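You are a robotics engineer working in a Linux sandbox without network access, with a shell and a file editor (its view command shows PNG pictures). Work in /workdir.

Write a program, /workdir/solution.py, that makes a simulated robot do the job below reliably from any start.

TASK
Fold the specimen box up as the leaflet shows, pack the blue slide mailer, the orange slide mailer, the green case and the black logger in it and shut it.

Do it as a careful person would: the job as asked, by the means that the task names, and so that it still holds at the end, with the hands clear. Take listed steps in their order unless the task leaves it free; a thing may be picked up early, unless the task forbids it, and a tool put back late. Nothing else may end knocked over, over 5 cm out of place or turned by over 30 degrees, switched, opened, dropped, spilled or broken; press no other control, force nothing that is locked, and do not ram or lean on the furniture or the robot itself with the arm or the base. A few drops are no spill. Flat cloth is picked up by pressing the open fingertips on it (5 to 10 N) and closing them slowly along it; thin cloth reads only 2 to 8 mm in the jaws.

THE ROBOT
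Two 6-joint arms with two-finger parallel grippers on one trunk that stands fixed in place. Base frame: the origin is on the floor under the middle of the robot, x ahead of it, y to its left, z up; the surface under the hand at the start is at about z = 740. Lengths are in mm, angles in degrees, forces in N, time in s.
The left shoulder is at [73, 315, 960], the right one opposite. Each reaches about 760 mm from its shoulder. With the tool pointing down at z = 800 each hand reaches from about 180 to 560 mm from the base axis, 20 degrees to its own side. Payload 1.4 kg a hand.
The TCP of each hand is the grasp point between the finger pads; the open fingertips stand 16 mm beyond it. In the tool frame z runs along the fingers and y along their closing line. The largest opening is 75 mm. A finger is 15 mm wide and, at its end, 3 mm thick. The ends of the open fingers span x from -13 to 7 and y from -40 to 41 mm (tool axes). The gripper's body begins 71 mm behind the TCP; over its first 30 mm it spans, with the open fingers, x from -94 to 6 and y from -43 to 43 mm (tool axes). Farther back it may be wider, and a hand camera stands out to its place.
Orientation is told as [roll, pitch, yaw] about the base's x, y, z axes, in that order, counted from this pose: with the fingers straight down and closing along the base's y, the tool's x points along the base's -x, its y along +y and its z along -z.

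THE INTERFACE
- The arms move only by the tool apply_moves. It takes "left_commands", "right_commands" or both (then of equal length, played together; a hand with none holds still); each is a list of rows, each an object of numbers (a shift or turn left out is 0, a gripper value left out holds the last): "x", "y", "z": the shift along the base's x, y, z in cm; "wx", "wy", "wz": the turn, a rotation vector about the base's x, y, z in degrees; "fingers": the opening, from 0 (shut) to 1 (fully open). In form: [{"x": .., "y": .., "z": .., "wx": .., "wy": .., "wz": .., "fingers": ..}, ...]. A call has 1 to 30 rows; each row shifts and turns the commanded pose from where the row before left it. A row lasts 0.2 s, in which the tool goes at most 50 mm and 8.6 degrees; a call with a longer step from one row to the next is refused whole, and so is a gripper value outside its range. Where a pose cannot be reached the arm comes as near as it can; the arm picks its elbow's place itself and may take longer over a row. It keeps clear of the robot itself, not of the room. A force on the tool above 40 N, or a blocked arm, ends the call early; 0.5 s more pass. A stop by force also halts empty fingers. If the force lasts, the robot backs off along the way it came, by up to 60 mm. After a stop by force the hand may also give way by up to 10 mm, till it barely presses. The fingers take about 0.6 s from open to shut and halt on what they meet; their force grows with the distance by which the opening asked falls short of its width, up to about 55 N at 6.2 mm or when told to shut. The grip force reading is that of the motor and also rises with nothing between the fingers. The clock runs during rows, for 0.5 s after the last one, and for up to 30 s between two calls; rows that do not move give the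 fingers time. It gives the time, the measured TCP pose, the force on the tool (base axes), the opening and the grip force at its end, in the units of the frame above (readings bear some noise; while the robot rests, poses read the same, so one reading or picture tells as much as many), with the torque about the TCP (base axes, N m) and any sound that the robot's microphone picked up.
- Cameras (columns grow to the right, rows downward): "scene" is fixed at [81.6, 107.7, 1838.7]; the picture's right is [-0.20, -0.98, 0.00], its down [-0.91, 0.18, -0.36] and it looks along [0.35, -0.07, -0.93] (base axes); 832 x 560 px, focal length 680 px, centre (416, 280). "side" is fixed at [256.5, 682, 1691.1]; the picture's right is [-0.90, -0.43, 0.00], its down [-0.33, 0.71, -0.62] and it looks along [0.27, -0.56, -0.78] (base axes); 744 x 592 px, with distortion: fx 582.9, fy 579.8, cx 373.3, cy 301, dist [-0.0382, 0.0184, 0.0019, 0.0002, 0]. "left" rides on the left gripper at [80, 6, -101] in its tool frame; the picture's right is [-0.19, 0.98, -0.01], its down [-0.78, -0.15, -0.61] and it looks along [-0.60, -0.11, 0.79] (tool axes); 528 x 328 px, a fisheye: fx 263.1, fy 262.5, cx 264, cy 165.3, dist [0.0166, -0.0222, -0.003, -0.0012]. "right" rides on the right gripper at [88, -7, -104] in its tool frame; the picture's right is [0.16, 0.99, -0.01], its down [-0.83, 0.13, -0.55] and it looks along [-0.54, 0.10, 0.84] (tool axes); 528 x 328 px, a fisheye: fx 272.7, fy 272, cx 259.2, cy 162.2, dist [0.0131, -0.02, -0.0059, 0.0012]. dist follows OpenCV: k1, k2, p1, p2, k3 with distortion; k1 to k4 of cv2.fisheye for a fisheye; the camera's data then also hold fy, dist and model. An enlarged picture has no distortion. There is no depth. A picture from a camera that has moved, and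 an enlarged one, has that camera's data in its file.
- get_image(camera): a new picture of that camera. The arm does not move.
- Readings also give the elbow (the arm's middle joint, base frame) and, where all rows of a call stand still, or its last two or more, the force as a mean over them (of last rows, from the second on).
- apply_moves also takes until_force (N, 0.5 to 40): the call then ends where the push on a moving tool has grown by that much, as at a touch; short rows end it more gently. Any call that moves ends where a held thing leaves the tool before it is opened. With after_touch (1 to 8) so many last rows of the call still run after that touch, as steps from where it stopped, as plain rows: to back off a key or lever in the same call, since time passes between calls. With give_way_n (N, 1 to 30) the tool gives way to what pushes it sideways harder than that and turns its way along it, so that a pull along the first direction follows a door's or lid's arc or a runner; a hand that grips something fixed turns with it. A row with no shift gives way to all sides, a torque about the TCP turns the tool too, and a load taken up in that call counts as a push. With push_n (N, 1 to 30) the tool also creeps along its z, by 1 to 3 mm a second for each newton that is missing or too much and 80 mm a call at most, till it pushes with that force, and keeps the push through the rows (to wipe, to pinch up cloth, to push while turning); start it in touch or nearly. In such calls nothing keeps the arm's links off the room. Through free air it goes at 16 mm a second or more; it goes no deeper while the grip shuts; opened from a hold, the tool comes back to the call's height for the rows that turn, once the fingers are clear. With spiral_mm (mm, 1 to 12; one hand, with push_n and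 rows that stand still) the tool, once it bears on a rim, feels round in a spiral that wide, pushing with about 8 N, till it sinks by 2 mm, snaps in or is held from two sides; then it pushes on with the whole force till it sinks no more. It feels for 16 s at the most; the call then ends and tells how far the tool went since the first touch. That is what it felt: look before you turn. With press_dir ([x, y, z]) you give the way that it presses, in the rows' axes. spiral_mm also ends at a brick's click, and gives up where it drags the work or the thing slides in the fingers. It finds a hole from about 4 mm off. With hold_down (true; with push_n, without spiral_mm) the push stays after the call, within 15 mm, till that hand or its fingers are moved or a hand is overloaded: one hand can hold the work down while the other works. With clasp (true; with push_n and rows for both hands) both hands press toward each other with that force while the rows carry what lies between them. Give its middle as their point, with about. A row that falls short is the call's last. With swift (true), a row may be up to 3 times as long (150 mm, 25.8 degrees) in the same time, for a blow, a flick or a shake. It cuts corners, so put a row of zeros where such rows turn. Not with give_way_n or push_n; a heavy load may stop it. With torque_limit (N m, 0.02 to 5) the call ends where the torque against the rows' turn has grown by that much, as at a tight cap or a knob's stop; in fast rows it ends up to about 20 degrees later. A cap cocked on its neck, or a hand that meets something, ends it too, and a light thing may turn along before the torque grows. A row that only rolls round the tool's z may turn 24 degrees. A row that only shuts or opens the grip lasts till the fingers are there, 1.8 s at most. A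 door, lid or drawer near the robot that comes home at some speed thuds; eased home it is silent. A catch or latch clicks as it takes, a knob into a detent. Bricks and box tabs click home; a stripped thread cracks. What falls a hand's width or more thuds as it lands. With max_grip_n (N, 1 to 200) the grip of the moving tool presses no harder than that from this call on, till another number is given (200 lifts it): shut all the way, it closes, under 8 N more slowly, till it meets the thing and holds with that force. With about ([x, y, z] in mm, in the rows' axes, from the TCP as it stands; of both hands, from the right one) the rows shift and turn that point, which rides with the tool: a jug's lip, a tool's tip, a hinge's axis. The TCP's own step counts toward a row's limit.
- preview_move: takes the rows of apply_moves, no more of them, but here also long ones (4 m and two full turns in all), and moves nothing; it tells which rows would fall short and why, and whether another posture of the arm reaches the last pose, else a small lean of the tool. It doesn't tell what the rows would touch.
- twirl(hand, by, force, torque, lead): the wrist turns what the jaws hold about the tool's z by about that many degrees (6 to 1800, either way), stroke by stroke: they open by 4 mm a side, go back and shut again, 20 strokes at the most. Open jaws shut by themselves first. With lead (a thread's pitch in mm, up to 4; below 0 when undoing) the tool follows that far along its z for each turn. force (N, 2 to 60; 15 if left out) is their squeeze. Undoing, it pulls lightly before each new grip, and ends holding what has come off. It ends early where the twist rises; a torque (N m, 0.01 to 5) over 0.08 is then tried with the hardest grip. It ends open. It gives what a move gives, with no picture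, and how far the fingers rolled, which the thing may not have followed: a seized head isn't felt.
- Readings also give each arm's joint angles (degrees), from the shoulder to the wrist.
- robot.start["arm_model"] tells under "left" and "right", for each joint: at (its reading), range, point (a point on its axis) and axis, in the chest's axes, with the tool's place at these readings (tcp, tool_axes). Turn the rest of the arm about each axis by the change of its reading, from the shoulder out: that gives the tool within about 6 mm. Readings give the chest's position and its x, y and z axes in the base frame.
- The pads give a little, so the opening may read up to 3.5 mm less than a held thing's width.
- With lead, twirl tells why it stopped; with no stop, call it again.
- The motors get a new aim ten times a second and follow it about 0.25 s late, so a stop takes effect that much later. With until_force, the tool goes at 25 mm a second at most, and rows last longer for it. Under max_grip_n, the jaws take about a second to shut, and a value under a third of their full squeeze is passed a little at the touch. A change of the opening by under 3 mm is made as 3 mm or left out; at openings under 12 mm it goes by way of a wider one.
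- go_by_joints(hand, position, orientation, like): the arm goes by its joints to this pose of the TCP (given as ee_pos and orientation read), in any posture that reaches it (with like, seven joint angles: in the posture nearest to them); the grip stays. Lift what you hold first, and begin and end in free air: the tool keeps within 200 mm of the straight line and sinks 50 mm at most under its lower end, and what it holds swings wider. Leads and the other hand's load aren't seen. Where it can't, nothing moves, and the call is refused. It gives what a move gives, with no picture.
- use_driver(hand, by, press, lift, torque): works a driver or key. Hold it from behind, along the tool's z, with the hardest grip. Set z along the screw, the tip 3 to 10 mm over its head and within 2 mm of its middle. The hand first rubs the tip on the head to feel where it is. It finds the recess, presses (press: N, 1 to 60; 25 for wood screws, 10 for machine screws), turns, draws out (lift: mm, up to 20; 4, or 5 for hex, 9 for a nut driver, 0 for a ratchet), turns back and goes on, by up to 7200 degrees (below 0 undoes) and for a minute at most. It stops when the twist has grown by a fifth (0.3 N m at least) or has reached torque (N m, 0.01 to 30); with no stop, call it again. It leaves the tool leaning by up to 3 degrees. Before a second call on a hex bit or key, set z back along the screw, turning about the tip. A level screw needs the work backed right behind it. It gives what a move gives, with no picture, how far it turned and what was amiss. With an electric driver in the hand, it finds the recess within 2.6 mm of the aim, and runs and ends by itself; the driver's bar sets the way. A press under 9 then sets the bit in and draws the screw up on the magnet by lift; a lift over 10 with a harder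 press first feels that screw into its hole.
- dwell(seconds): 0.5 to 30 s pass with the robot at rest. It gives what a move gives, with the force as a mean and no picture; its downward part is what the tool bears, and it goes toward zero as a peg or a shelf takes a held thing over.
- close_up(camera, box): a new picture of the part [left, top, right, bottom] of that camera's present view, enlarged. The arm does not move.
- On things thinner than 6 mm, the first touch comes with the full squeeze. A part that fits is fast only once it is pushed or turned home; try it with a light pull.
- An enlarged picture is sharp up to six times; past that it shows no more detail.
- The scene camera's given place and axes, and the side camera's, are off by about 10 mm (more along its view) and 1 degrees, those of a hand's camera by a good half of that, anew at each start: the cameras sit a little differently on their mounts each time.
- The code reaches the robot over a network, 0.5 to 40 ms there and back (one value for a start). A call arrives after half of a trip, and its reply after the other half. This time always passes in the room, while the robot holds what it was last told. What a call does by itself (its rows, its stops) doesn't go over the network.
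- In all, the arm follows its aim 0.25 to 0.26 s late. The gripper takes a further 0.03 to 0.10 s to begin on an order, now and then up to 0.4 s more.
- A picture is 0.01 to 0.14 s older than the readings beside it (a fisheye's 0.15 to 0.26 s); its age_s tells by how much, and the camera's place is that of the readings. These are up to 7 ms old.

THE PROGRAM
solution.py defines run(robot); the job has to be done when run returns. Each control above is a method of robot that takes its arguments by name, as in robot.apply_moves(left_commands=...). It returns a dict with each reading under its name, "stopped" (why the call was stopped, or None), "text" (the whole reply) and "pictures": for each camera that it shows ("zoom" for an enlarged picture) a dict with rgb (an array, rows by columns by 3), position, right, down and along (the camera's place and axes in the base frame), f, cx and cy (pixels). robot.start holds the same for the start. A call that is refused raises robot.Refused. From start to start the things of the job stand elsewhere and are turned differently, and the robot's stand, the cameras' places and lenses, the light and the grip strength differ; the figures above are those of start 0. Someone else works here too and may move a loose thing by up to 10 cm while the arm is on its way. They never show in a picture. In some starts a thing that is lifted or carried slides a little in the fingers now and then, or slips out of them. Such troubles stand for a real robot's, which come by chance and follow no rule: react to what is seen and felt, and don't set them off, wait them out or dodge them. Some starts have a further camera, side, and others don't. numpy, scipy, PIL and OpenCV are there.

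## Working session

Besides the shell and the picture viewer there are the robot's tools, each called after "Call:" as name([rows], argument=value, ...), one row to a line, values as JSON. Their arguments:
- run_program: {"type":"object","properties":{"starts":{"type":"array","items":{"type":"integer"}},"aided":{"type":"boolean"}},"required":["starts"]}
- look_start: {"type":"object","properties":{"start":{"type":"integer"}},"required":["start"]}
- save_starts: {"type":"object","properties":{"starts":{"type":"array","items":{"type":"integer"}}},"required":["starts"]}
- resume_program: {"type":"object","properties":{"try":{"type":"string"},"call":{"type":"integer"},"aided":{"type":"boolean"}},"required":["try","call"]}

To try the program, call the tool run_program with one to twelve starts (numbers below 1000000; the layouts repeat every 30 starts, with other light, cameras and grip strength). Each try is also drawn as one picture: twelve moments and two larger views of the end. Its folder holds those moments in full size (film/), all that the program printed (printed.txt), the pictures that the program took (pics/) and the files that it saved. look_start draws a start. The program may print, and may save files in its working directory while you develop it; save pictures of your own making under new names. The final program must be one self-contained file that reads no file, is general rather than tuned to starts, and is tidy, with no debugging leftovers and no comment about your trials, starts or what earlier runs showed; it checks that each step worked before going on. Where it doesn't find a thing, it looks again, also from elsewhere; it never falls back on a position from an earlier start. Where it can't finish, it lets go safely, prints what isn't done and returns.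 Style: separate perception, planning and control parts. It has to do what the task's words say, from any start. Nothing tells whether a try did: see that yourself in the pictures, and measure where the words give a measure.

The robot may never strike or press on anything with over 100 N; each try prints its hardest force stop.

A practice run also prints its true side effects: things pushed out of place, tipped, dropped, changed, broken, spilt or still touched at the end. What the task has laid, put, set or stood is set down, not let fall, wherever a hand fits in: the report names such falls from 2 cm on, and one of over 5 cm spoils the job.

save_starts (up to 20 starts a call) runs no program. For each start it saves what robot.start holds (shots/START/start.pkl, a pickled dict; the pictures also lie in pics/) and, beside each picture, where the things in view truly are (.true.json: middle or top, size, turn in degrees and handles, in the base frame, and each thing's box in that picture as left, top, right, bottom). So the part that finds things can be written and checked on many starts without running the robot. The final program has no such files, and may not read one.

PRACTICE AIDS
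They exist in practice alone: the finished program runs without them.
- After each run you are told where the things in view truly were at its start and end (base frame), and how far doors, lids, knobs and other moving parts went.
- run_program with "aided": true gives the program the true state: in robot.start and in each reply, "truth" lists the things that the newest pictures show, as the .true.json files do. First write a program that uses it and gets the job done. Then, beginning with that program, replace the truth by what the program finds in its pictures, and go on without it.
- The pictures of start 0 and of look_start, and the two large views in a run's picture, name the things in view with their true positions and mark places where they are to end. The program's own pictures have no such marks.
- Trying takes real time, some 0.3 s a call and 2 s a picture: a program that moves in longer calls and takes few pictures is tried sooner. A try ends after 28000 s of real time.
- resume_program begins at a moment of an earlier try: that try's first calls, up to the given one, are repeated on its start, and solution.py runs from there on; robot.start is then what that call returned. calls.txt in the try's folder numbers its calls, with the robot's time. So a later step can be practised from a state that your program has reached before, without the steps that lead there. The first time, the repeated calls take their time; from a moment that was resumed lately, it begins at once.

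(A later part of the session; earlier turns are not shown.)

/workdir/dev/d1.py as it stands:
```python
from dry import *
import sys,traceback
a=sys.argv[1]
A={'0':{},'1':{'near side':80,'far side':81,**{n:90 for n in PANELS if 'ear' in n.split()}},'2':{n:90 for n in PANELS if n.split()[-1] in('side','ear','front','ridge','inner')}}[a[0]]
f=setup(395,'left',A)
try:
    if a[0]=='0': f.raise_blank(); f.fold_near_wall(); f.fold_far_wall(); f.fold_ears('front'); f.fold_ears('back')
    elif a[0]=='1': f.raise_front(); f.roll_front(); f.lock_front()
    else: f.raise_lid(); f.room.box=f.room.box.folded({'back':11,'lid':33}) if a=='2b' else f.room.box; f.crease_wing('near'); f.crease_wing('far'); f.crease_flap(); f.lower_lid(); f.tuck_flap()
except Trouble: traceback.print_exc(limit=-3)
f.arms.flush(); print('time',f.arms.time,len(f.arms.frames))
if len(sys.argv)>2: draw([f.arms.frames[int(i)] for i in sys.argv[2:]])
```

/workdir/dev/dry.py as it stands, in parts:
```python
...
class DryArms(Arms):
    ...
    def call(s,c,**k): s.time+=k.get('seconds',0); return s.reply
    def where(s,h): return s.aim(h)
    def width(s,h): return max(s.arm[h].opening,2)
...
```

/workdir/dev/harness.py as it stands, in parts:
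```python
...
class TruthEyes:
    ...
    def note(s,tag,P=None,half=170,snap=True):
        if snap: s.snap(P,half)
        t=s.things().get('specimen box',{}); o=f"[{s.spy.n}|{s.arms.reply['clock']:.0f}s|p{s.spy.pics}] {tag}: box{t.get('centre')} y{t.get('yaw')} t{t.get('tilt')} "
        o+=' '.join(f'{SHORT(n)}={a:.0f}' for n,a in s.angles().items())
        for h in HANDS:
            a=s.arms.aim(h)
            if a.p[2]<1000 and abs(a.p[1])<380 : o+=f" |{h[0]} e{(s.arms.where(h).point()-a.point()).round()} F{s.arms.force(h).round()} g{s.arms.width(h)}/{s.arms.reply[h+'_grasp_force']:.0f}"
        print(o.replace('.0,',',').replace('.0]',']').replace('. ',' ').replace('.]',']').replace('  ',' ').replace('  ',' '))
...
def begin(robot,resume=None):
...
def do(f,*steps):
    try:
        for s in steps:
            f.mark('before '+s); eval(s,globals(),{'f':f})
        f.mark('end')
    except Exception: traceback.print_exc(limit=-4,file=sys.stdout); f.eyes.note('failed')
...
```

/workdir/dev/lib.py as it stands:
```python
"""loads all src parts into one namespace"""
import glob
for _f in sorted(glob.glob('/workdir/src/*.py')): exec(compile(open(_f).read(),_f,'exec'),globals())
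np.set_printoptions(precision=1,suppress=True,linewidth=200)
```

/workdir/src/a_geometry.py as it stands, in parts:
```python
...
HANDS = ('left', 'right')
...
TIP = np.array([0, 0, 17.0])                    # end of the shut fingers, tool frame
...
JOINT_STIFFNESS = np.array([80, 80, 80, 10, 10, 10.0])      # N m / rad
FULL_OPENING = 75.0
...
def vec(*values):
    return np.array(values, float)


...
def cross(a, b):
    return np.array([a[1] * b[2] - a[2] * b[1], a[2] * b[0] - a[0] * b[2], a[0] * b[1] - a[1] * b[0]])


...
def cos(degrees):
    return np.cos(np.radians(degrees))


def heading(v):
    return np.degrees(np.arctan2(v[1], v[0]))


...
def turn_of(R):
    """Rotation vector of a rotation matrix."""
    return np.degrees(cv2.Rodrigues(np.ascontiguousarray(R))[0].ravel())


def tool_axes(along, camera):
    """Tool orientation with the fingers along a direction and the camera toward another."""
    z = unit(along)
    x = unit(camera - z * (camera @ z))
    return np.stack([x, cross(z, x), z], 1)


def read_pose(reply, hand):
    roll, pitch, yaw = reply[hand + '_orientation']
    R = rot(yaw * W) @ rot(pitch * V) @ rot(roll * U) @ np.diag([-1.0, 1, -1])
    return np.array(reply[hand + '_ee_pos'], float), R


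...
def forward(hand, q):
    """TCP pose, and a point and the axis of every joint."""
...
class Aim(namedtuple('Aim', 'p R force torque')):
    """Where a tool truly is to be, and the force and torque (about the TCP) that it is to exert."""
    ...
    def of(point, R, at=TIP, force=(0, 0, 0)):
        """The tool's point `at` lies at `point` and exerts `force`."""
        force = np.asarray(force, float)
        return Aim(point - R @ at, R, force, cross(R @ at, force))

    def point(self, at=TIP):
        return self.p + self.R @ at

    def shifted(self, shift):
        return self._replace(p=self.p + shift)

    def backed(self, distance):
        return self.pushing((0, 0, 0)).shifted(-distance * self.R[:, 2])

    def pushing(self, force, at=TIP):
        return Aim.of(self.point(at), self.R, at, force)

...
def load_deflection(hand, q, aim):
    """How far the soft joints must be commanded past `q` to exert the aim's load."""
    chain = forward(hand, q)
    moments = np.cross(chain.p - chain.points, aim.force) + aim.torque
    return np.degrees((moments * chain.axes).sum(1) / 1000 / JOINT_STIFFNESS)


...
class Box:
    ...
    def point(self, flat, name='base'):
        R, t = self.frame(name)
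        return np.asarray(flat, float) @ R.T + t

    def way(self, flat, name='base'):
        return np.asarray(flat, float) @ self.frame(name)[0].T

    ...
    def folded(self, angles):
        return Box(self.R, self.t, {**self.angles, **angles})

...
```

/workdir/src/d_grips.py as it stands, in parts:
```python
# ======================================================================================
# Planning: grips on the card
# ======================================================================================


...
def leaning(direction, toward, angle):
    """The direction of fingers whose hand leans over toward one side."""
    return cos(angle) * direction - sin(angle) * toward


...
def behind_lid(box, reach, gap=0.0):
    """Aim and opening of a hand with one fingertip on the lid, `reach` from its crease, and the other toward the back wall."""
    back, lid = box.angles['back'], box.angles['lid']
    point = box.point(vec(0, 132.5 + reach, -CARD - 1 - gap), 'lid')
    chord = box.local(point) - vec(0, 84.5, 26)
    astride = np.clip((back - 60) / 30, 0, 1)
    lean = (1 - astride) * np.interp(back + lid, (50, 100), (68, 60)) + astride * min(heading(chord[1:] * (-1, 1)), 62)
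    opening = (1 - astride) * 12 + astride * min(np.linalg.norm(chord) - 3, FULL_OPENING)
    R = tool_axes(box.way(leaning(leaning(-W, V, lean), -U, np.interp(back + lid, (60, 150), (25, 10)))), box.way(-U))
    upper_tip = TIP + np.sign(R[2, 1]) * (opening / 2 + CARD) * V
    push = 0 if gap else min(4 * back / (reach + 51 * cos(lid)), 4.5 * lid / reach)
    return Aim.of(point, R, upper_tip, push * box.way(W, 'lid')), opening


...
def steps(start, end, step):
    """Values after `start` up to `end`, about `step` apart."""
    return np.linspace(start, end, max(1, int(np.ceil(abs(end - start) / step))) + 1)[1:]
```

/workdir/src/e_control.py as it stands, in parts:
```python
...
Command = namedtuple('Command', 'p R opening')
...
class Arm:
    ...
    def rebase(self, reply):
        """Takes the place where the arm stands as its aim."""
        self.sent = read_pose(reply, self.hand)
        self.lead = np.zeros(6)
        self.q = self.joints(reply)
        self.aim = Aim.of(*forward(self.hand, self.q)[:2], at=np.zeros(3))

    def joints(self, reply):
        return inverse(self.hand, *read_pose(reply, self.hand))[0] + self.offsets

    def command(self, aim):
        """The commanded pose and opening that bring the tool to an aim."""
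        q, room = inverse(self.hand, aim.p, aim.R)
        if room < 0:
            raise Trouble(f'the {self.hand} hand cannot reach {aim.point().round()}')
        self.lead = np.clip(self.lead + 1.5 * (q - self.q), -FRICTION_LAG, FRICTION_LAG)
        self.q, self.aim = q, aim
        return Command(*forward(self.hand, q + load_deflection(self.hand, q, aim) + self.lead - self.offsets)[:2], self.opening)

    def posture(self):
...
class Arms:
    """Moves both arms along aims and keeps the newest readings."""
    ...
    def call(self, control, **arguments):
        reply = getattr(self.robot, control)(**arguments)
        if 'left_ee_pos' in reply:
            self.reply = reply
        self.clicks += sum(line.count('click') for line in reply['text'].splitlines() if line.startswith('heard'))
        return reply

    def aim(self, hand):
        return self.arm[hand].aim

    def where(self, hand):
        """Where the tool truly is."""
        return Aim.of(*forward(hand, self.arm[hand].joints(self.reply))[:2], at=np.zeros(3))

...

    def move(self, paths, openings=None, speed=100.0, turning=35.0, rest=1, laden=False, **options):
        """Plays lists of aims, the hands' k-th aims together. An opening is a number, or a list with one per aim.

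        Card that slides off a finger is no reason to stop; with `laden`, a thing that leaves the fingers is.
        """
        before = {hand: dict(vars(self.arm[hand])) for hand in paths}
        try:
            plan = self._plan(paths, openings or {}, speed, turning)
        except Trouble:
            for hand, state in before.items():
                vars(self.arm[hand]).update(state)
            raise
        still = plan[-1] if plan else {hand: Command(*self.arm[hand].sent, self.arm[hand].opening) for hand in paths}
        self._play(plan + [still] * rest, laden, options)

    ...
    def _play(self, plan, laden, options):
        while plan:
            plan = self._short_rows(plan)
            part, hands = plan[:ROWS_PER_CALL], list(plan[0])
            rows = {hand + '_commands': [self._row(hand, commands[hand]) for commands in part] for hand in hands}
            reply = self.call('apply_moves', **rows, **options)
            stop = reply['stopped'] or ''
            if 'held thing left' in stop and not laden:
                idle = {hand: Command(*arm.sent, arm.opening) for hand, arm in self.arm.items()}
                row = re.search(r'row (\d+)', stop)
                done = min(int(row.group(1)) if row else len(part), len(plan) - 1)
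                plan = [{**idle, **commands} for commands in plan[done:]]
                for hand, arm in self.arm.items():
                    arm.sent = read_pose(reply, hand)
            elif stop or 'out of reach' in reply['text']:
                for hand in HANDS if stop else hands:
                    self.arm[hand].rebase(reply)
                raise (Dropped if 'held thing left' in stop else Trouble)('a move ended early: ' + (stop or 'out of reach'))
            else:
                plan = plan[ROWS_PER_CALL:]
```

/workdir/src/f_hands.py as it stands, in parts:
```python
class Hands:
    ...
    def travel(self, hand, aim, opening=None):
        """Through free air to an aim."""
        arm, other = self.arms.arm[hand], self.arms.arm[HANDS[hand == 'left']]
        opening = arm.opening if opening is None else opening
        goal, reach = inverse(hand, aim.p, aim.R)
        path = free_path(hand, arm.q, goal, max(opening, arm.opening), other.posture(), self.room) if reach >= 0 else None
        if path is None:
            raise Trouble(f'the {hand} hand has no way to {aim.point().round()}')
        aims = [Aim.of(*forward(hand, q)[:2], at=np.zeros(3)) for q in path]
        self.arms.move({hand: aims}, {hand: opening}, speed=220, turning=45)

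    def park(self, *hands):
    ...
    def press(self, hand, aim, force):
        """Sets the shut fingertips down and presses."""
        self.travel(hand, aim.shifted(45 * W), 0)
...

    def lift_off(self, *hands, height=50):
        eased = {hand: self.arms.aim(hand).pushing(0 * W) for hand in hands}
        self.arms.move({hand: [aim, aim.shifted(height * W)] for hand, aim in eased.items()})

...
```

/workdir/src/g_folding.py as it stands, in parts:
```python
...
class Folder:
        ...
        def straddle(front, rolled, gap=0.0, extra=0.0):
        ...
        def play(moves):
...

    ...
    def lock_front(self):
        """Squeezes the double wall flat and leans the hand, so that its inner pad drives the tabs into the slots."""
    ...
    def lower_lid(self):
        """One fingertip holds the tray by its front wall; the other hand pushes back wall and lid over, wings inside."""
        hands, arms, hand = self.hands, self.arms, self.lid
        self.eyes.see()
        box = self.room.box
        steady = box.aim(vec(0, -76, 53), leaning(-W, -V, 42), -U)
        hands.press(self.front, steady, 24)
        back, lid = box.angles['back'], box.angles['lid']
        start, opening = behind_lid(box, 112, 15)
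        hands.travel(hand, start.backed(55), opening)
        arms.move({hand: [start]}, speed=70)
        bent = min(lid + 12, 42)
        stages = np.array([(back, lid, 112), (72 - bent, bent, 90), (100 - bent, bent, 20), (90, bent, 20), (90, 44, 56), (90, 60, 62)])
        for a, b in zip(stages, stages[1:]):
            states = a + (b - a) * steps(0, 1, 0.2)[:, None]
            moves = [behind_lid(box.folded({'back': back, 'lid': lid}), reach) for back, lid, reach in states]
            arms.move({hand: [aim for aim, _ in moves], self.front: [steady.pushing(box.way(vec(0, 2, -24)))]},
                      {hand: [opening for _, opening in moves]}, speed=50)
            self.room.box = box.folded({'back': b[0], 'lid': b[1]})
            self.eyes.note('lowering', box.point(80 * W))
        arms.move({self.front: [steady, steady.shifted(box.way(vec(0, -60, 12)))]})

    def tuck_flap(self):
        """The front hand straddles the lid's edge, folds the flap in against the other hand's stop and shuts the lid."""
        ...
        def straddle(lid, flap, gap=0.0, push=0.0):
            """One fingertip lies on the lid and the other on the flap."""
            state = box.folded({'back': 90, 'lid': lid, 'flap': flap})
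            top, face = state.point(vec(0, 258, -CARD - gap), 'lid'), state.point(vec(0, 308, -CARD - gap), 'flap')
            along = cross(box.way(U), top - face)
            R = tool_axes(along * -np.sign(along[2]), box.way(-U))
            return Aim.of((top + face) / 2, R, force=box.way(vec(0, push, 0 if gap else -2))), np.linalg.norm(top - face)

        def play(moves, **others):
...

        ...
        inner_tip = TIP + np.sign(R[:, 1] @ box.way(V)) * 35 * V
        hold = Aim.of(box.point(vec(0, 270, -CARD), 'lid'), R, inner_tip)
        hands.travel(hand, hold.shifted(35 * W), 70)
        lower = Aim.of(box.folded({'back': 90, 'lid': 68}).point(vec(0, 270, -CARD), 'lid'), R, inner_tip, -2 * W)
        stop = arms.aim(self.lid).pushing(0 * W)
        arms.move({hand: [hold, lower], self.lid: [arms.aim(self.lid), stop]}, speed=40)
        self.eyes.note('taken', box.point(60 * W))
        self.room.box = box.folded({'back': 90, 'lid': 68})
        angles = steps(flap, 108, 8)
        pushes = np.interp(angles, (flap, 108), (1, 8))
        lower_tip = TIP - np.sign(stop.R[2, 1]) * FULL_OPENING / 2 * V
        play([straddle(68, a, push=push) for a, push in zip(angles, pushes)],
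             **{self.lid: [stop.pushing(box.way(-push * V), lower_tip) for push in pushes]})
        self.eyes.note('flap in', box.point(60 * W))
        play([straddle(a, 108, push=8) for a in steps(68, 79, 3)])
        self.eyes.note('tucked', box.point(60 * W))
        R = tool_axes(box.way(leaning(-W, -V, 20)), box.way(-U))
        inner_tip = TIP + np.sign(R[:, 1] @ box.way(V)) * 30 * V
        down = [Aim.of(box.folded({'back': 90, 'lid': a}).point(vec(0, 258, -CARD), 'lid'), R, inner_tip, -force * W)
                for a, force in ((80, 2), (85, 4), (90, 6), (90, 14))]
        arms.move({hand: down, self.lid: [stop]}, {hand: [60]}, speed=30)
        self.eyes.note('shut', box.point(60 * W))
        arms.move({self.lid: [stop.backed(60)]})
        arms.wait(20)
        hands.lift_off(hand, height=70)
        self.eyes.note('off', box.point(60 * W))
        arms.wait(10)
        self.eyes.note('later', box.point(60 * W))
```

View /workdir/pics/m.png

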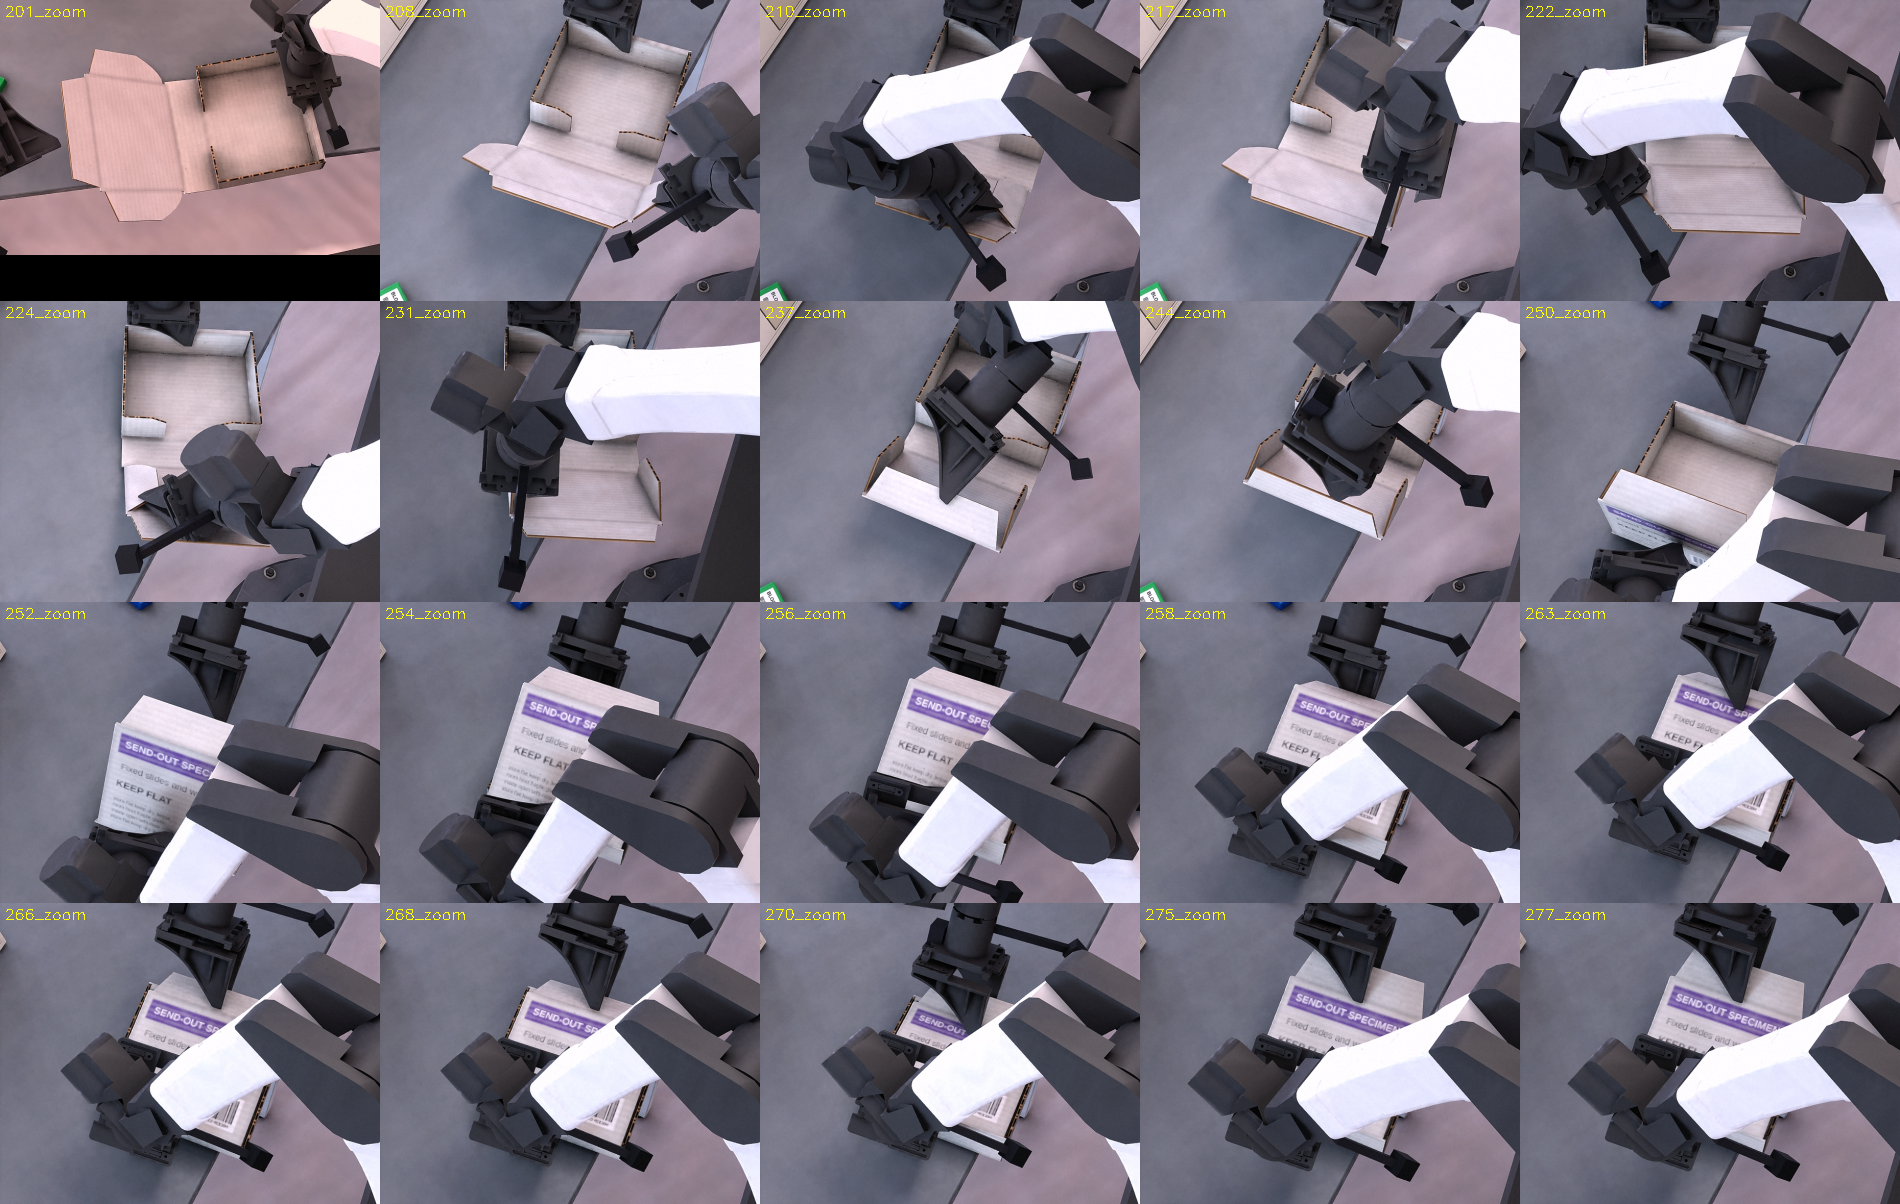

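```bash
cd /workdir
cat > solution.py <<'E'
import sys; sys.path.insert(0,'/workdir/dev')
from harness import *
def rpy(R):
    M=R@np.diag([-1.,1,-1]); return [float(np.degrees(x)) for x in (np.arctan2(M[2,1],M[2,2]),-np.arcsin(M[2,0]),np.arctan2(M[1,0],M[0,0]))]
def wiggle(f):
    A={h:f.arms.aim(h) for h in HANDS}; E=[]
    for d in (U,-U,V,-V,W,-W*.3):
        f.arms.move({h:[a.shifted(25*d),a] for h,a in A.items()})
        E.append([np.r_[f.arms.where(h).point()-A[h].point(),turn_of(f.arms.where(h).R@A[h].R.T)] for h in HANDS])
    print(np.mean(E,0).round(1),np.std(E,0).round(1))
def test(f):
    f.arms.move({h:[f.arms.aim(h).shifted(50*W)] for h in HANDS})
    wiggle(f)
    p,R=f.arms.arm['left'].sent
    r=f.arms.call('go_by_joints',hand='left',position=p.tolist(),orientation=rpy(R),like=list(f.arms.reply['left_joint angles'])); print(r['text'][:900])
    f.eyes.note('gbj',snap=False)
    wiggle(f)
def run(robot):
    f=begin(robot,'037'); f.eyes.shots=('side',); print(f.arms.reply['clock'])
    test(f)
E
```

```text
(no output)
```

Call:
resume_program(try="037_start0", call=203, aided=true)

```text
start 0: the program ran to its end; ended at 608 s after 14 calls; force stops 0; side effects: none; picture: runs/038_start0/film.png
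truly, at the start (base frame, mm): specimen box middle [473.0, -13.0, 741.0], turned -7.0 degrees; blue slide mailer middle [622.0, -324.0, 748.0], turned -24.0 degrees; specimen box inside top [473.0, -11.0, 743.0], turned -7.0 degrees; orange slide mailer middle [668.0, 454.0, 748.0], turned -146.0 degrees; green case middle [535.0, 404.0, 749.0], turned 144.0 degrees; black logger middle [449.0, 414.0, 748.0], turned -19.0 degrees; specimen box inner wall middle [453.0, -176.0, 741.0], turned to -0.0 degrees (shut 90.0, open 0.0); specimen box wall top middle [456.0, -148.0, 741.0], turned to -0.0 degrees (shut 90.0, open 0.0); specimen box left front ear middle [344.0, -105.0, 741.0], turned to -0.0 degrees (shut 90.0, open 0.0); specimen box front wall middle [460.0, -119.0, 741.0], turned to -0.0 degrees (shut 90.0, open 0.0); specimen box right front ear middle [576.0, -133.0, 741.0], turned to -0.0 degrees (shut 90.0, open 0.0)
truly, at the end (base frame, mm): specimen box middle [394.0, 1.0, 741.0], turned 0.0 degrees; blue slide mailer middle [622.0, -324.0, 748.0], turned -24.0 degrees; specimen box inside top [394.0, 3.0, 743.0], turned 0.0 degrees; orange slide mailer middle [668.0, 454.0, 748.0], turned -146.0 degrees; green case middle [535.0, 404.0, 749.0], turned 144.0 degrees; black logger middle [449.0, 414.0, 748.0], turned -19.0 degrees; specimen box wall top middle [394.0, -78.0, 793.0], turned to 85.5 degrees (shut 90.0, open 0.0); specimen box inner wall middle [394.0, -74.0, 768.0], turned to 93.7 degrees (shut 90.0, open 0.0); specimen box front wall middle [394.0, -81.0, 767.0], turned to 89.4 degrees (shut 90.0, open 0.0); specimen box lid flap middle [394.0, 252.0, 867.0], turned to 54.0 degrees (shut 90.0, open 0.0); specimen box left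 side middle [302.0, 1.0, 767.0], turned to 89.0 degrees (shut 90.0, open 0.0); specimen box right side middle [486.0, 1.0, 767.0], turned to 89.0 degrees (shut 90.0, open 0.0); specimen box left lid wing middle [308.0, 183.0, 816.0], turned to 92.1 degrees (shut 90.0, open 0.0); specimen box lid middle [394.0, 193.0, 798.0], turned to 27.4 degrees (shut 90.0, open 0.0); specimen box left back ear middle [331.0, 79.0, 767.0], turned to 89.4 degrees (shut 90.0, open 0.0); specimen box right back ear middle [458.0, 79.0, 767.0], turned to 90.0 degrees (shut 90.0, open 0.0)
truly, parts that move: specimen box inner wall turns from 90 (shut) to 0 (open) degrees: -0 at the start, -0 to 94.3 on the way, 93.7 at the end; specimen box wall top turns from 90 (shut) to 0 (open) degrees: -0 at the start, -0 to 86.8 on the way, 85.5 at the end; specimen box left front ear turns from 90 (shut) to 0 (open) degrees: -0 at the start, -0 to 89.6 on the way, 89.6 at the end; specimen box front wall turns from 90 (shut) to 0 (open) degrees: -0 at the start, -0 to 89.8 on the way, 89.4 at the end; specimen box right front ear turns from 90 (shut) to 0 (open) degrees: -0 at the start, -0 to -0 on the way, -0 at the end; specimen box lid flap turns from 90 (shut) to 0 (open) degrees: 0.3 at the start, -10.9 to 108.5 on the way, 54 at the end; specimen box left side turns from 90 (shut) to 0 (open) degrees: 89 at the start, 89 to 89 on the way, 89 at the end; specimen box right side turns from 90 (shut) to 0 (open) degrees: 89 at the start, 89 to 89.1 on the way, 89 at the end
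```

```bash
cd /workdir && dev/o; cat runs/038*/printed.txt | tail
```

```text
587.4
[[-5.2 7.2 -7.7 0.3 2.3 0.9]
 [0.2 0.1 -1.4 0.3 0.1 0.1]] [[1. 1. 0.6 0.1 0.2 0.1]
 [1.4 1.2 1.7 0.1 0.2 0.1]]
clock: 598.5
left_ee_pos: [359.8, 248.6, 984.3]
left_orientation: [3.7, -20.7, -1.8]
left_contact_force: [1.8, 0.9, 0.9]
left_ft_torque: [0.02, 0.01, 0.03]
left_grip_width: 30.0
left_grasp_force: 0.1
left_joint angles: [12.3, -1.9, 0.0, 105.4, 56.8, 97.3, 9.9]
left_elbow: [71.0, 298.0, 1224.1]
right_ee_pos: [390.5, -79.1, 880.1]
right_orientation: [1.6, 1.7, 1.4]
right_contact_force: [0.8, 0.6, 0.2]
right_ft_torque: [0.02, 0.03, 0.01]
right_grip_width: 34.8
right_grasp_force: 0.0
right_joint angles: [29.8, 40.1, 0.0, 73.6, 67.1, 87.8, 28.5]
right_elbow: [224.8, -206.0, 1162.2]
chest position: [0.0, 0.1, 959.9]
chest axes: [[1.0, 0.0, 0.0], [0.0, 1.0, 0.0], [0.0, 0.0, 1.0]]
[211|598s|p0] gbj: box[394, 1, 741] y0.0 t0 ridge=86 inner=94 lid=27 flap=54 nw=92 back=11 |l e[-1 1 0] F[2 1 1] g30.0/0 |r e[-2 1 -2] F[-1 1 0] g34.8/0
[[0.2 0.5 0.1 0.1 0. 0. ]
 [0. 0.2 0.4 0.5 0. 0.2]] [[0.6 0.8 0.6 0.1 0.1 0.1]
 [0.8 1. 1.4 0.1 0.2 0. ]]
```

```bash
cd /workdir
python3 - <<'E'
s=open('src/e_control.py').read()
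s=s.replace("""        self.lead = np.zeros(6)
        self.q = self.joints(reply)""","""        self.lead, self.extra = np.zeros(6), np.zeros(3)
        self.q = self.joints(reply)""")
s=s.replace("""        return Command(*forward(self.hand, q + load_deflection(self.hand, q, aim) + self.lead - self.offsets)[:2], self.opening)
""","""        bend = load_deflection(self.hand, q, aim) + load_deflection(self.hand, q, aim.pushing(self.extra))
        return Command(*forward(self.hand, q + bend + self.lead - self.offsets)[:2], self.opening)
""")
s=s.replace('''    def move(self, paths''','''    def settle(self, *hands, most=8.0, tolerance=2.0):
        """Finds the extra force that brings the fingertips to their aim. It stays on till `relax`."""
        for _ in range(4):
            misses = {hand: self.aim(hand).point() - self.where(hand).point() for hand in hands}
            if max(map(np.linalg.norm, misses.values())) < tolerance:
                break
            for hand, miss in misses.items():
                arm = self.arm[hand]
                arm.extra = arm.extra + np.linalg.solve(compliance(hand, arm.q), miss)
                arm.extra *= min(1, most / np.linalg.norm(arm.extra))
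            self.move({hand: [self.aim(hand)] for hand in hands})

    def relax(self, *hands):
        for hand in hands:
            self.arm[hand].extra = np.zeros(3)

    def resync(self, hands=HANDS):
        """Makes the read pose the commanded one, which is not known exactly after a stop."""
        for hand in hands:
            reply = self.reply
            self.arm[hand].sent = read_pose(reply, hand)
            try:
                self.call('go_by_joints', hand=hand, position=list(reply[hand + '_ee_pos']),
                          orientation=list(reply[hand + '_orientation']), like=list(reply[hand + '_joint angles']))
            except self.robot.Refused:
                pass

    def move(self, paths''')
s=s.replace("""                for hand, arm in self.arm.items():
                    arm.sent = read_pose(reply, hand)
""","""                self.resync()
""")
s=s.replace("""                    self.arm[hand].rebase(reply)
                raise""","""                    self.arm[hand].rebase(reply)
                    self.resync([hand])
                raise""")
open('src/e_control.py','w').write(s)
s=open('src/a_geometry.py').read()
s=s.replace('''

# ======================================================================================
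# Geometry: box model''','''

def compliance(hand, q):
    """How far the fingertips give for each newton, as a matrix."""
    chain = forward(hand, q)
    levers = np.cross(chain.axes, chain.p + chain.R @ TIP - chain.points)
    return levers.T @ (levers / JOINT_STIFFNESS[:, None]) / 1000


# ======================================================================================
# Geometry: box model''')
open('src/a_geometry.py','w').write(s)
s=open('src/f_hands.py').read()
s=s.replace("""        aims = [Aim.of(*forward(hand, q)[:2], at=np.zeros(3)) for q in path]
""","""        aims = [Aim.of(*forward(hand, q)[:2], at=np.zeros(3)) for q in path]
        self.arms.relax(hand)
""").replace("""        eased = {hand""","""        self.arms.relax(*hands)
        eased = {hand""")
open('src/f_hands.py','w').write(s)
s=open('src/d_grips.py').read()
s=s.replace("vec(0, 84.5, 26)","vec(0, 84.5, 38)").replace("min(4 * back / (reach + 51 * cos(lid)), 4.5 * lid / reach)","min(4 * back / (reach + 51 * cos(lid)), 2.5 * lid / reach)")
s=s.replace("astride * min(heading(chord[1:] * (-1, 1)), 62)","astride * np.clip(heading(chord[1:] * (-1, 1)), 0, 62)")
open('src/d_grips.py','w').write(s)
s=open('src/g_folding.py').read()
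s=s.replace("(90, 44, 56), (90, 60, 62)])","(90, 48, 56), (90, 60, 66)])")
s=s.replace("""            self.room.box = box.folded({'back': b[0], 'lid': b[1]})
""","""            self.room.box = box.folded({'back': b[0], 'lid': b[1]})
            if b[0] == 90:
                arms.settle(hand, most=5, tolerance=3)
""")
a=s.index("        angles = steps(flap, 108, 8)"); b=s.index("        R = tool_axes(box.way(leaning(-W, -V, 20)), box.way(-U))\n        inner_tip")
s=s[:a]+"""        lower_tip = TIP - np.sign(stop.R[2, 1]) * FULL_OPENING / 2 * V
        arms.settle(self.lid, most=3)
        for a, b, push in ((flap, 80, 2), (80, 95, 3.5), (95, 106, 4.5)):
            play([straddle(68, angle, push=push) for angle in steps(a, b, 5)], **{self.lid: [stop.pushing(box.way(-push * V), lower_tip)]})
            arms.settle(*HANDS, most=5)
            self.eyes.note(f'flap in {arms.arm[hand].extra.round(1)} {arms.arm[self.lid].extra.round(1)}', box.point(60 * W))
        play([straddle(a, 106, push=4.5) for a in steps(68, 79, 3)])
        self.eyes.note('tucked', box.point(60 * W))
        arms.relax(*HANDS)
"""+s[b:]
s=s.replace("0 if gap else -2))), np.linalg.norm(top - face)","-1 - 0.3 * push))), np.linalg.norm(top - face)")
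s=s.replace("arms.move({self.lid: [stop.backed(60)]})","arms.move({self.lid: [stop.backed(100)]})").replace("hands.lift_off(hand, height=70)\n        self.eyes.note('off'","hands.lift_off(hand, height=110)\n        self.eyes.note('off'")
open('src/g_folding.py','w').write(s)
E
cat > solution.py <<'E'
import sys; sys.path.insert(0,'/workdir/dev')
from harness import *
def run(robot):
    f=begin(robot,'037'); f.eyes.shots=('right',); f.arms.resync()
    f.eyes.snap=lambda *a,**k: f.eyes.spy.get_image(camera='right')
    do(f,"f.lower_lid()","f.tuck_flap()")
E
cd dev; sed -i 's/    def where(s,h): return s.aim(h)/    def where(s,h): return s.aim(h)\n    def resync(s,*a): pass/' dry.py; python3 d1.py 2b | tail -5
```

```text
28 carry:53<fold:65<crease:71 | l lid -1 fing, l flap -14 body
57 tuck_flap:317 | r lid -3 fing, r flap -2 fing
58 tuck_flap:319 | r lid -3 fing
59 lift_off:32<tuck_flap:321 | r lid -3 fing
time 232.39999999999787 60
```

Call:
resume_program(try="037_start0", call=203, aided=true)

```text
start 0: the program ran to its end; ended at 599 s after 8 calls; force stops 1, the hardest at 86 N; side effects: none; picture: runs/039_start0/film.png
truly, at the start (base frame, mm): specimen box middle [473.0, -13.0, 741.0], turned -7.0 degrees; blue slide mailer middle [622.0, -324.0, 748.0], turned -24.0 degrees; specimen box inside top [473.0, -11.0, 743.0], turned -7.0 degrees; orange slide mailer middle [668.0, 454.0, 748.0], turned -146.0 degrees; green case middle [535.0, 404.0, 749.0], turned 144.0 degrees; black logger middle [449.0, 414.0, 748.0], turned -19.0 degrees; specimen box inner wall middle [453.0, -176.0, 741.0], turned to -0.0 degrees (shut 90.0, open 0.0); specimen box wall top middle [456.0, -148.0, 741.0], turned to -0.0 degrees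 (shut 90.0, open 0.0); specimen box left front ear middle [344.0, -105.0, 741.0], turned to -0.0 degrees (shut 90.0, open 0.0); specimen box front wall middle [460.0, -119.0, 741.0], turned to -0.0 degrees (shut 90.0, open 0.0); specimen box right front ear middle [576.0, -133.0, 741.0], turned to -0.0 degrees (shut 90.0, open 0.0)
truly, at the end (base frame, mm): specimen box middle [394.0, 1.0, 741.0], turned 0.0 degrees; blue slide mailer middle [622.0, -324.0, 748.0], turned -24.0 degrees; specimen box inside top [394.0, 3.0, 743.0], turned 0.0 degrees; orange slide mailer middle [668.0, 454.0, 748.0], turned -146.0 degrees; green case middle [535.0, 404.0, 749.0], turned 144.0 degrees; black logger middle [449.0, 414.0, 748.0], turned -19.0 degrees; specimen box front wall middle [394.0, -81.0, 767.0], turned to 89.5 degrees (shut 90.0, open 0.0); specimen box inner wall middle [394.0, -74.0, 768.0], turned to 93.7 degrees (shut 90.0, open 0.0); specimen box wall top middle [394.0, -78.0, 793.0], turned to 85.5 degrees (shut 90.0, open 0.0); specimen box left side middle [302.0, 1.0, 767.0], turned to 89.0 degrees (shut 90.0, open 0.0); specimen box right side middle [486.0, 1.0, 767.0], turned to 89.0 degrees (shut 90.0, open 0.0); specimen box lid flap middle [394.0, 252.0, 867.0], turned to 53.9 degrees (shut 90.0, open 0.0); specimen box left back ear middle [331.0, 79.0, 767.0], turned to 89.4 degrees (shut 90.0, open 0.0); specimen box right back ear middle [458.0, 79.0, 767.0], turned to 90.0 degrees (shut 90.0, open 0.0); specimen box back wall middle [394.0, 108.0, 746.0], turned to 10.8 degrees (shut 90.0, open 0.0); specimen box left lid wing middle [308.0, 183.0, 816.0], turned to 92.1 degrees (shut 90.0, open 0.0)
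truly, parts that move: specimen box inner wall turns from 90 (shut) to 0 (open) degrees: -0 at the start, -0 to 93.7 on the way, 93.7 at the end; specimen box wall top turns from 90 (shut) to 0 (open) degrees: -0 at the start, -0 to 85.5 on the way, 85.5 at the end; specimen box left front ear turns from 90 (shut) to 0 (open) degrees: -0 at the start, -0 to 89.6 on the way, 89.6 at the end; specimen box front wall turns from 90 (shut) to 0 (open) degrees: -0 at the start, -0 to 89.5 on the way, 89.5 at the end; specimen box right front ear turns from 90 (shut) to 0 (open) degrees: -0 at the start, -0 to -0 on the way, -0 at the end; specimen box lid flap turns from 90 (shut) to 0 (open) degrees: 54 at the start, 53.9 to 54 on the way, 53.9 at the end; specimen box right side turns from 90 (shut) to 0 (open) degrees: 89 at the start, 89 to 89 on the way, 89 at the end; specimen box left side turns from 90 (shut) to 0 (open) degrees: 89 at the start, 89 to 89 on the way, 89 at the end
```

```bash
cd /workdir && dev/o ; dev/m 039 4 480
```

```text
== before f.lower_lid(): call 205
 [208] ['stops so far: 1, the hardest at 86 N', 'stopped in row 8 (right hand): the force on the tool passed its limit at 86 N (the readings are from after the stop); the commanded pose is now the measured one']
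Traceback (most recent call last):
 File "/workdir/src/g_folding.py", line 262, in lower_lid
 hands.travel(hand, start.backed(55), opening)
 File "/workdir/src/f_hands.py", line 18, in travel
 self.arms.move({hand: aims}, {hand: opening}, speed=220, turning=45)
 File "/workdir/src/e_control.py", line 134, in move
 self._play(plan + [still] * rest, laden, options)
 File "/workdir/src/e_control.py", line 198, in _play
 raise (Dropped if 'held thing left' in stop else Trouble)('a move ended early: ' + (stop or 'out of reach'))
lib.Trouble: a move ended early: stopped in row 8 (right hand): the force on the tool passed its limit at 86 N (the readings are from after the stop); the commanded pose is now the measured one
[211|598s|p1] failed: box[394, 1, 741] y0.0 t0 ridge=86 inner=94 back=11 flap=54 nw=92 |r e[0 -1 -2] F[-1 -1 0] g0.0/0
```

View /workdir/pics/m.png

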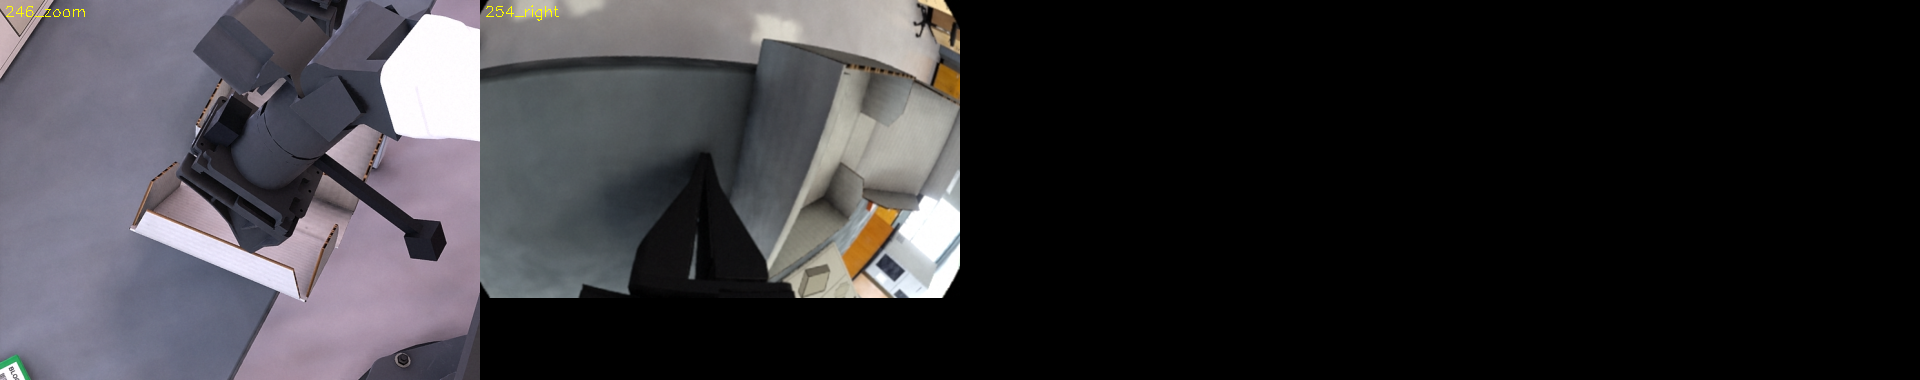

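```bash
cd /workdir
python3 - <<'E'
s=open('src/g_folding.py').read()
s=s.replace("""        steady = box.aim(vec(0, -76, 53), leaning(-W, -V, 42), -U)
        hands.press(self.front, steady, 24)
""","""        steady = box.aim(vec(0, -85, 36), leaning(-W, -V, 42), -U)
        hands.travel(self.front, steady.backed(40), 0)
        arms.move({self.front: [steady]}, speed=50)
""")
s=s.replace("self.front: [steady.pushing(box.way(vec(0, 2, -16)))]","X").replace("self.front: [steady.pushing(box.way(vec(0, 2, -24)))]","self.front: [steady.pushing(-0.7 * V * aim.force) for aim, _ in moves]")
s=s.replace("[steady, steady.shifted(box.way(vec(0, -60, 12)))]","[steady, steady.shifted(box.way(vec(0, -50, 20)))]")
open('src/g_folding.py','w').write(s)
E
cd dev; python3 d1.py 2b | tail -5
```

```text
28 carry:53<fold:65<crease:71 | l lid -1 fing, l flap -14 body
57 tuck_flap:318 | r lid -3 fing, r flap -2 fing
58 tuck_flap:320 | r lid -3 fing
59 lift_off:32<tuck_flap:322 | r lid -3 fing
time 229.39999999999804 60
```

Call:
resume_program(try="037_start0", call=203, aided=true)

```text
start 0: the program ran to its end; ended at 687 s after 60 calls; force stops 0; side effects: none; picture: runs/040_start0/film.png
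truly, at the start (base frame, mm): specimen box middle [473.0, -13.0, 741.0], turned -7.0 degrees; blue slide mailer middle [622.0, -324.0, 748.0], turned -24.0 degrees; specimen box inside top [473.0, -11.0, 743.0], turned -7.0 degrees; orange slide mailer middle [668.0, 454.0, 748.0], turned -146.0 degrees; green case middle [535.0, 404.0, 749.0], turned 144.0 degrees; black logger middle [449.0, 414.0, 748.0], turned -19.0 degrees; specimen box inner wall middle [453.0, -176.0, 741.0], turned to -0.0 degrees (shut 90.0, open 0.0); specimen box wall top middle [456.0, -148.0, 741.0], turned to -0.0 degrees (shut 90.0, open 0.0); specimen box left front ear middle [344.0, -105.0, 741.0], turned to -0.0 degrees (shut 90.0, open 0.0); specimen box front wall middle [460.0, -119.0, 741.0], turned to -0.0 degrees (shut 90.0, open 0.0); specimen box right front ear middle [576.0, -133.0, 741.0], turned to -0.0 degrees (shut 90.0, open 0.0)
truly, at the end (base frame, mm): specimen box middle [395.0, -12.0, 741.0], turned 0.0 degrees; blue slide mailer middle [622.0, -324.0, 748.0], turned -24.0 degrees; specimen box inside top [395.0, -11.0, 743.0], turned 0.0 degrees; orange slide mailer middle [668.0, 454.0, 748.0], turned -146.0 degrees; green case middle [535.0, 404.0, 749.0], turned 144.0 degrees; black logger middle [449.0, 414.0, 748.0], turned -19.0 degrees; specimen box lid middle [395.0, 69.0, 846.0], turned to 71.1 degrees (shut 90.0, open 0.0); specimen box lid flap middle [395.0, 15.0, 923.0], turned to 36.6 degrees (shut 90.0, open 0.0); specimen box wall top middle [395.0, -91.0, 793.0], turned to 85.4 degrees (shut 90.0, open 0.0); specimen box left lid wing middle [309.0, 50.0, 840.0], turned to 92.5 degrees (shut 90.0, open 0.0); specimen box inner wall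 middle [395.0, -87.0, 768.0], turned to 93.7 degrees (shut 90.0, open 0.0); specimen box front wall middle [395.0, -94.0, 767.0], turned to 89.5 degrees (shut 90.0, open 0.0); specimen box right lid wing middle [481.0, 50.0, 840.0], turned to 92.3 degrees (shut 90.0, open 0.0); specimen box back wall middle [395.0, 87.0, 760.0], turned to 46.3 degrees (shut 90.0, open 0.0); specimen box left back ear middle [331.0, 58.0, 767.0], turned to 105.0 degrees (shut 90.0, open 0.0); specimen box right back ear middle [460.0, 58.0, 767.0], turned to 105.3 degrees (shut 90.0, open 0.0)
truly, parts that move: specimen box inner wall turns from 90 (shut) to 0 (open) degrees: -0 at the start, -0 to 93.7 on the way, 93.7 at the end; specimen box wall top turns from 90 (shut) to 0 (open) degrees: -0 at the start, -0 to 85.5 on the way, 85.4 at the end; specimen box left front ear turns from 90 (shut) to 0 (open) degrees: -0 at the start, -0 to 89.9 on the way, 89.9 at the end; specimen box front wall turns from 90 (shut) to 0 (open) degrees: -0 at the start, -0 to 90.5 on the way, 89.5 at the end; specimen box right front ear turns from 90 (shut) to 0 (open) degrees: -0 at the start, -0 to -0 on the way, -0 at the end; specimen box lid flap turns from 90 (shut) to 0 (open) degrees: 54 at the start, 18.4 to 54 on the way, 36.6 at the end; specimen box right side turns from 90 (shut) to 0 (open) degrees: 89 at the start, 88.6 to 89 on the way, 88.6 at the end; specimen box left side turns from 90 (shut) to 0 (open) degrees: 89 at the start, 88.6 to 89 on the way, 88.6 at the end
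```

```bash
cd /workdir && dev/o | sed 's/ridge=86 inner=94//' ; dev/m 040 4 480
```

```text
== before f.lower_lid(): call 205
[211|604s|p1] lowering: box[395, 1, 742] y0.0 t0  back=22 lid=51 flap=54 fw=92 nw=92 |l e[-1 -3 0] F[-1 0 -1] g12.0/0 |r e[-2 1 0] F[0 0 0] g0.0/42
[213|607s|p2] lowering: box[395, -1, 741] y0.0 t0  back=36 lid=78 fw=92 nw=92 |l e[0 -5 4] F[-1 3 2] g12.0/0 |r e[-3 1 -4] F[0 -2 0] g0.0/42
[219|613s|p3] lowering: box[400, -14, 741] y-2.0 t0 ridge=85 inner=94 back=46 lid=71 fbe=111 fw=92 nbe=111 nw=92 |l e[10 5 10] F[0 11 11] g29.6/0 |r e[-2 -10 -8] F[-1 -9 4] g0.0/42
[225|618s|p4] lowering: box[393, -9, 741] y0.0 t0 ridge=85 inner=94 back=69 lid=69 flap=54 fbe=165 fw=101 nbe=164 nw=101 |l e[-1 1 -2] F[-1 1 1] g64.2/0 |r e[-4 -7 -7] F[1 -2 0] g0.0/43
[228|621s|p5] lowering: box[394, -8, 741] y0.0 t0 ridge=85 inner=94 back=78 lid=69 flap=54 fbe=169 fw=100 nbe=169 nw=101 |l e[0 2 -1] F[-1 1 0] g71.2/0 |r e[-3 -6 -7] F[0 -1 1] g0.0/42
== before f.tuck_flap(): call 229
[232|627s|p6] taken: box[394, -15, 741] y0.0 t0 ridge=85 inner=94 back=83 lid=75 flap=54 fbe=172 fw=100 nbe=172 nw=100 |l e[1 -2 2] F[0 1 0] g71.2/0 |r e[-1 -2 -3] F[1 2 0] g70.0/0
[241|637s|p7] flap in [0.4 4.4 -2.4] [0.3 -3.8 0.2]: box[396, -11, 741] y0.0 t0 ridge=85 inner=94 back=60 lid=98 flap=22 fw=100 nbe=172 nw=100 |l e[-1 5 -3] F[0 8 -3] g71.8/3 |r e[0 -2 1] F[0 -6 2] g42.0/3
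[247|642s|p8] flap in [0 4.8 -1.5] [0.2 -4.9 0.9]: box[395, -12, 741] y0.0 t0 ridge=85 inner=94 back=56 lid=102 flap=26 fw=99 nbe=172 nw=100 |l e[-1 6 -5] F[0 9 -4] g72.0/4 |r e[-1 -2 0] F[0 -8 4] g37.8/8
[253|647s|p9] flap in [0.2 4 -3 ] [0.2 -4.4 2.3]: box[396, -12, 741] y0.0 t0 ridge=85 inner=94 back=53 lid=103 flap=31 fw=99 nbe=172 nw=99 |l e[-1 7 -6] F[0 11 -3] g72.2/5 |r e[-1 -2 1] F[0 -10 5] g34.8/11
[255|648s|p10] tucked: box[396, -12, 741] y0.0 t0 ridge=85 inner=94 back=54 lid=111 flap=33 fw=105 nbe=172 nw=105 |l e[-1 7 -6] F[0 11 -1] g72.0/4 |r e[-1 -3 1] F[-1 -10 4] g34.4/10
[257|651s|p11] shut: box[395, -12, 741] y0.0 t0 ridge=85 inner=94 back=57 lid=114 flap=23 fw=128 nbe=172 nw=128 |l e[-1 7 -6] F[-1 1 -1] g71.2/0 |r e[-2 -3 8] F[1 -2 18] g60.6/2
[261|677s|p12] off: box[395, -12, 741] y0.0 t0 ridge=85 inner=94 back=46 lid=71 flap=37 fbe=107 fw=92 nbe=106 nw=93 |l e[0 1 -1] F[0 1 1] g71.2/0 |r e[1 0 0] F[0 0 0] g60.4/0
[263|687s|p13] later: box[395, -12, 741] y0.0 t0 ridge=85 inner=94 back=46 lid=71 flap=37 fbe=105 fw=92 nbe=105 nw=92 |l e[0 1 -1] F[0 0 -1] g71.2/0 |r e[1 0 -1] F[0 1 -1] g60.4/0
== end: call 263
```

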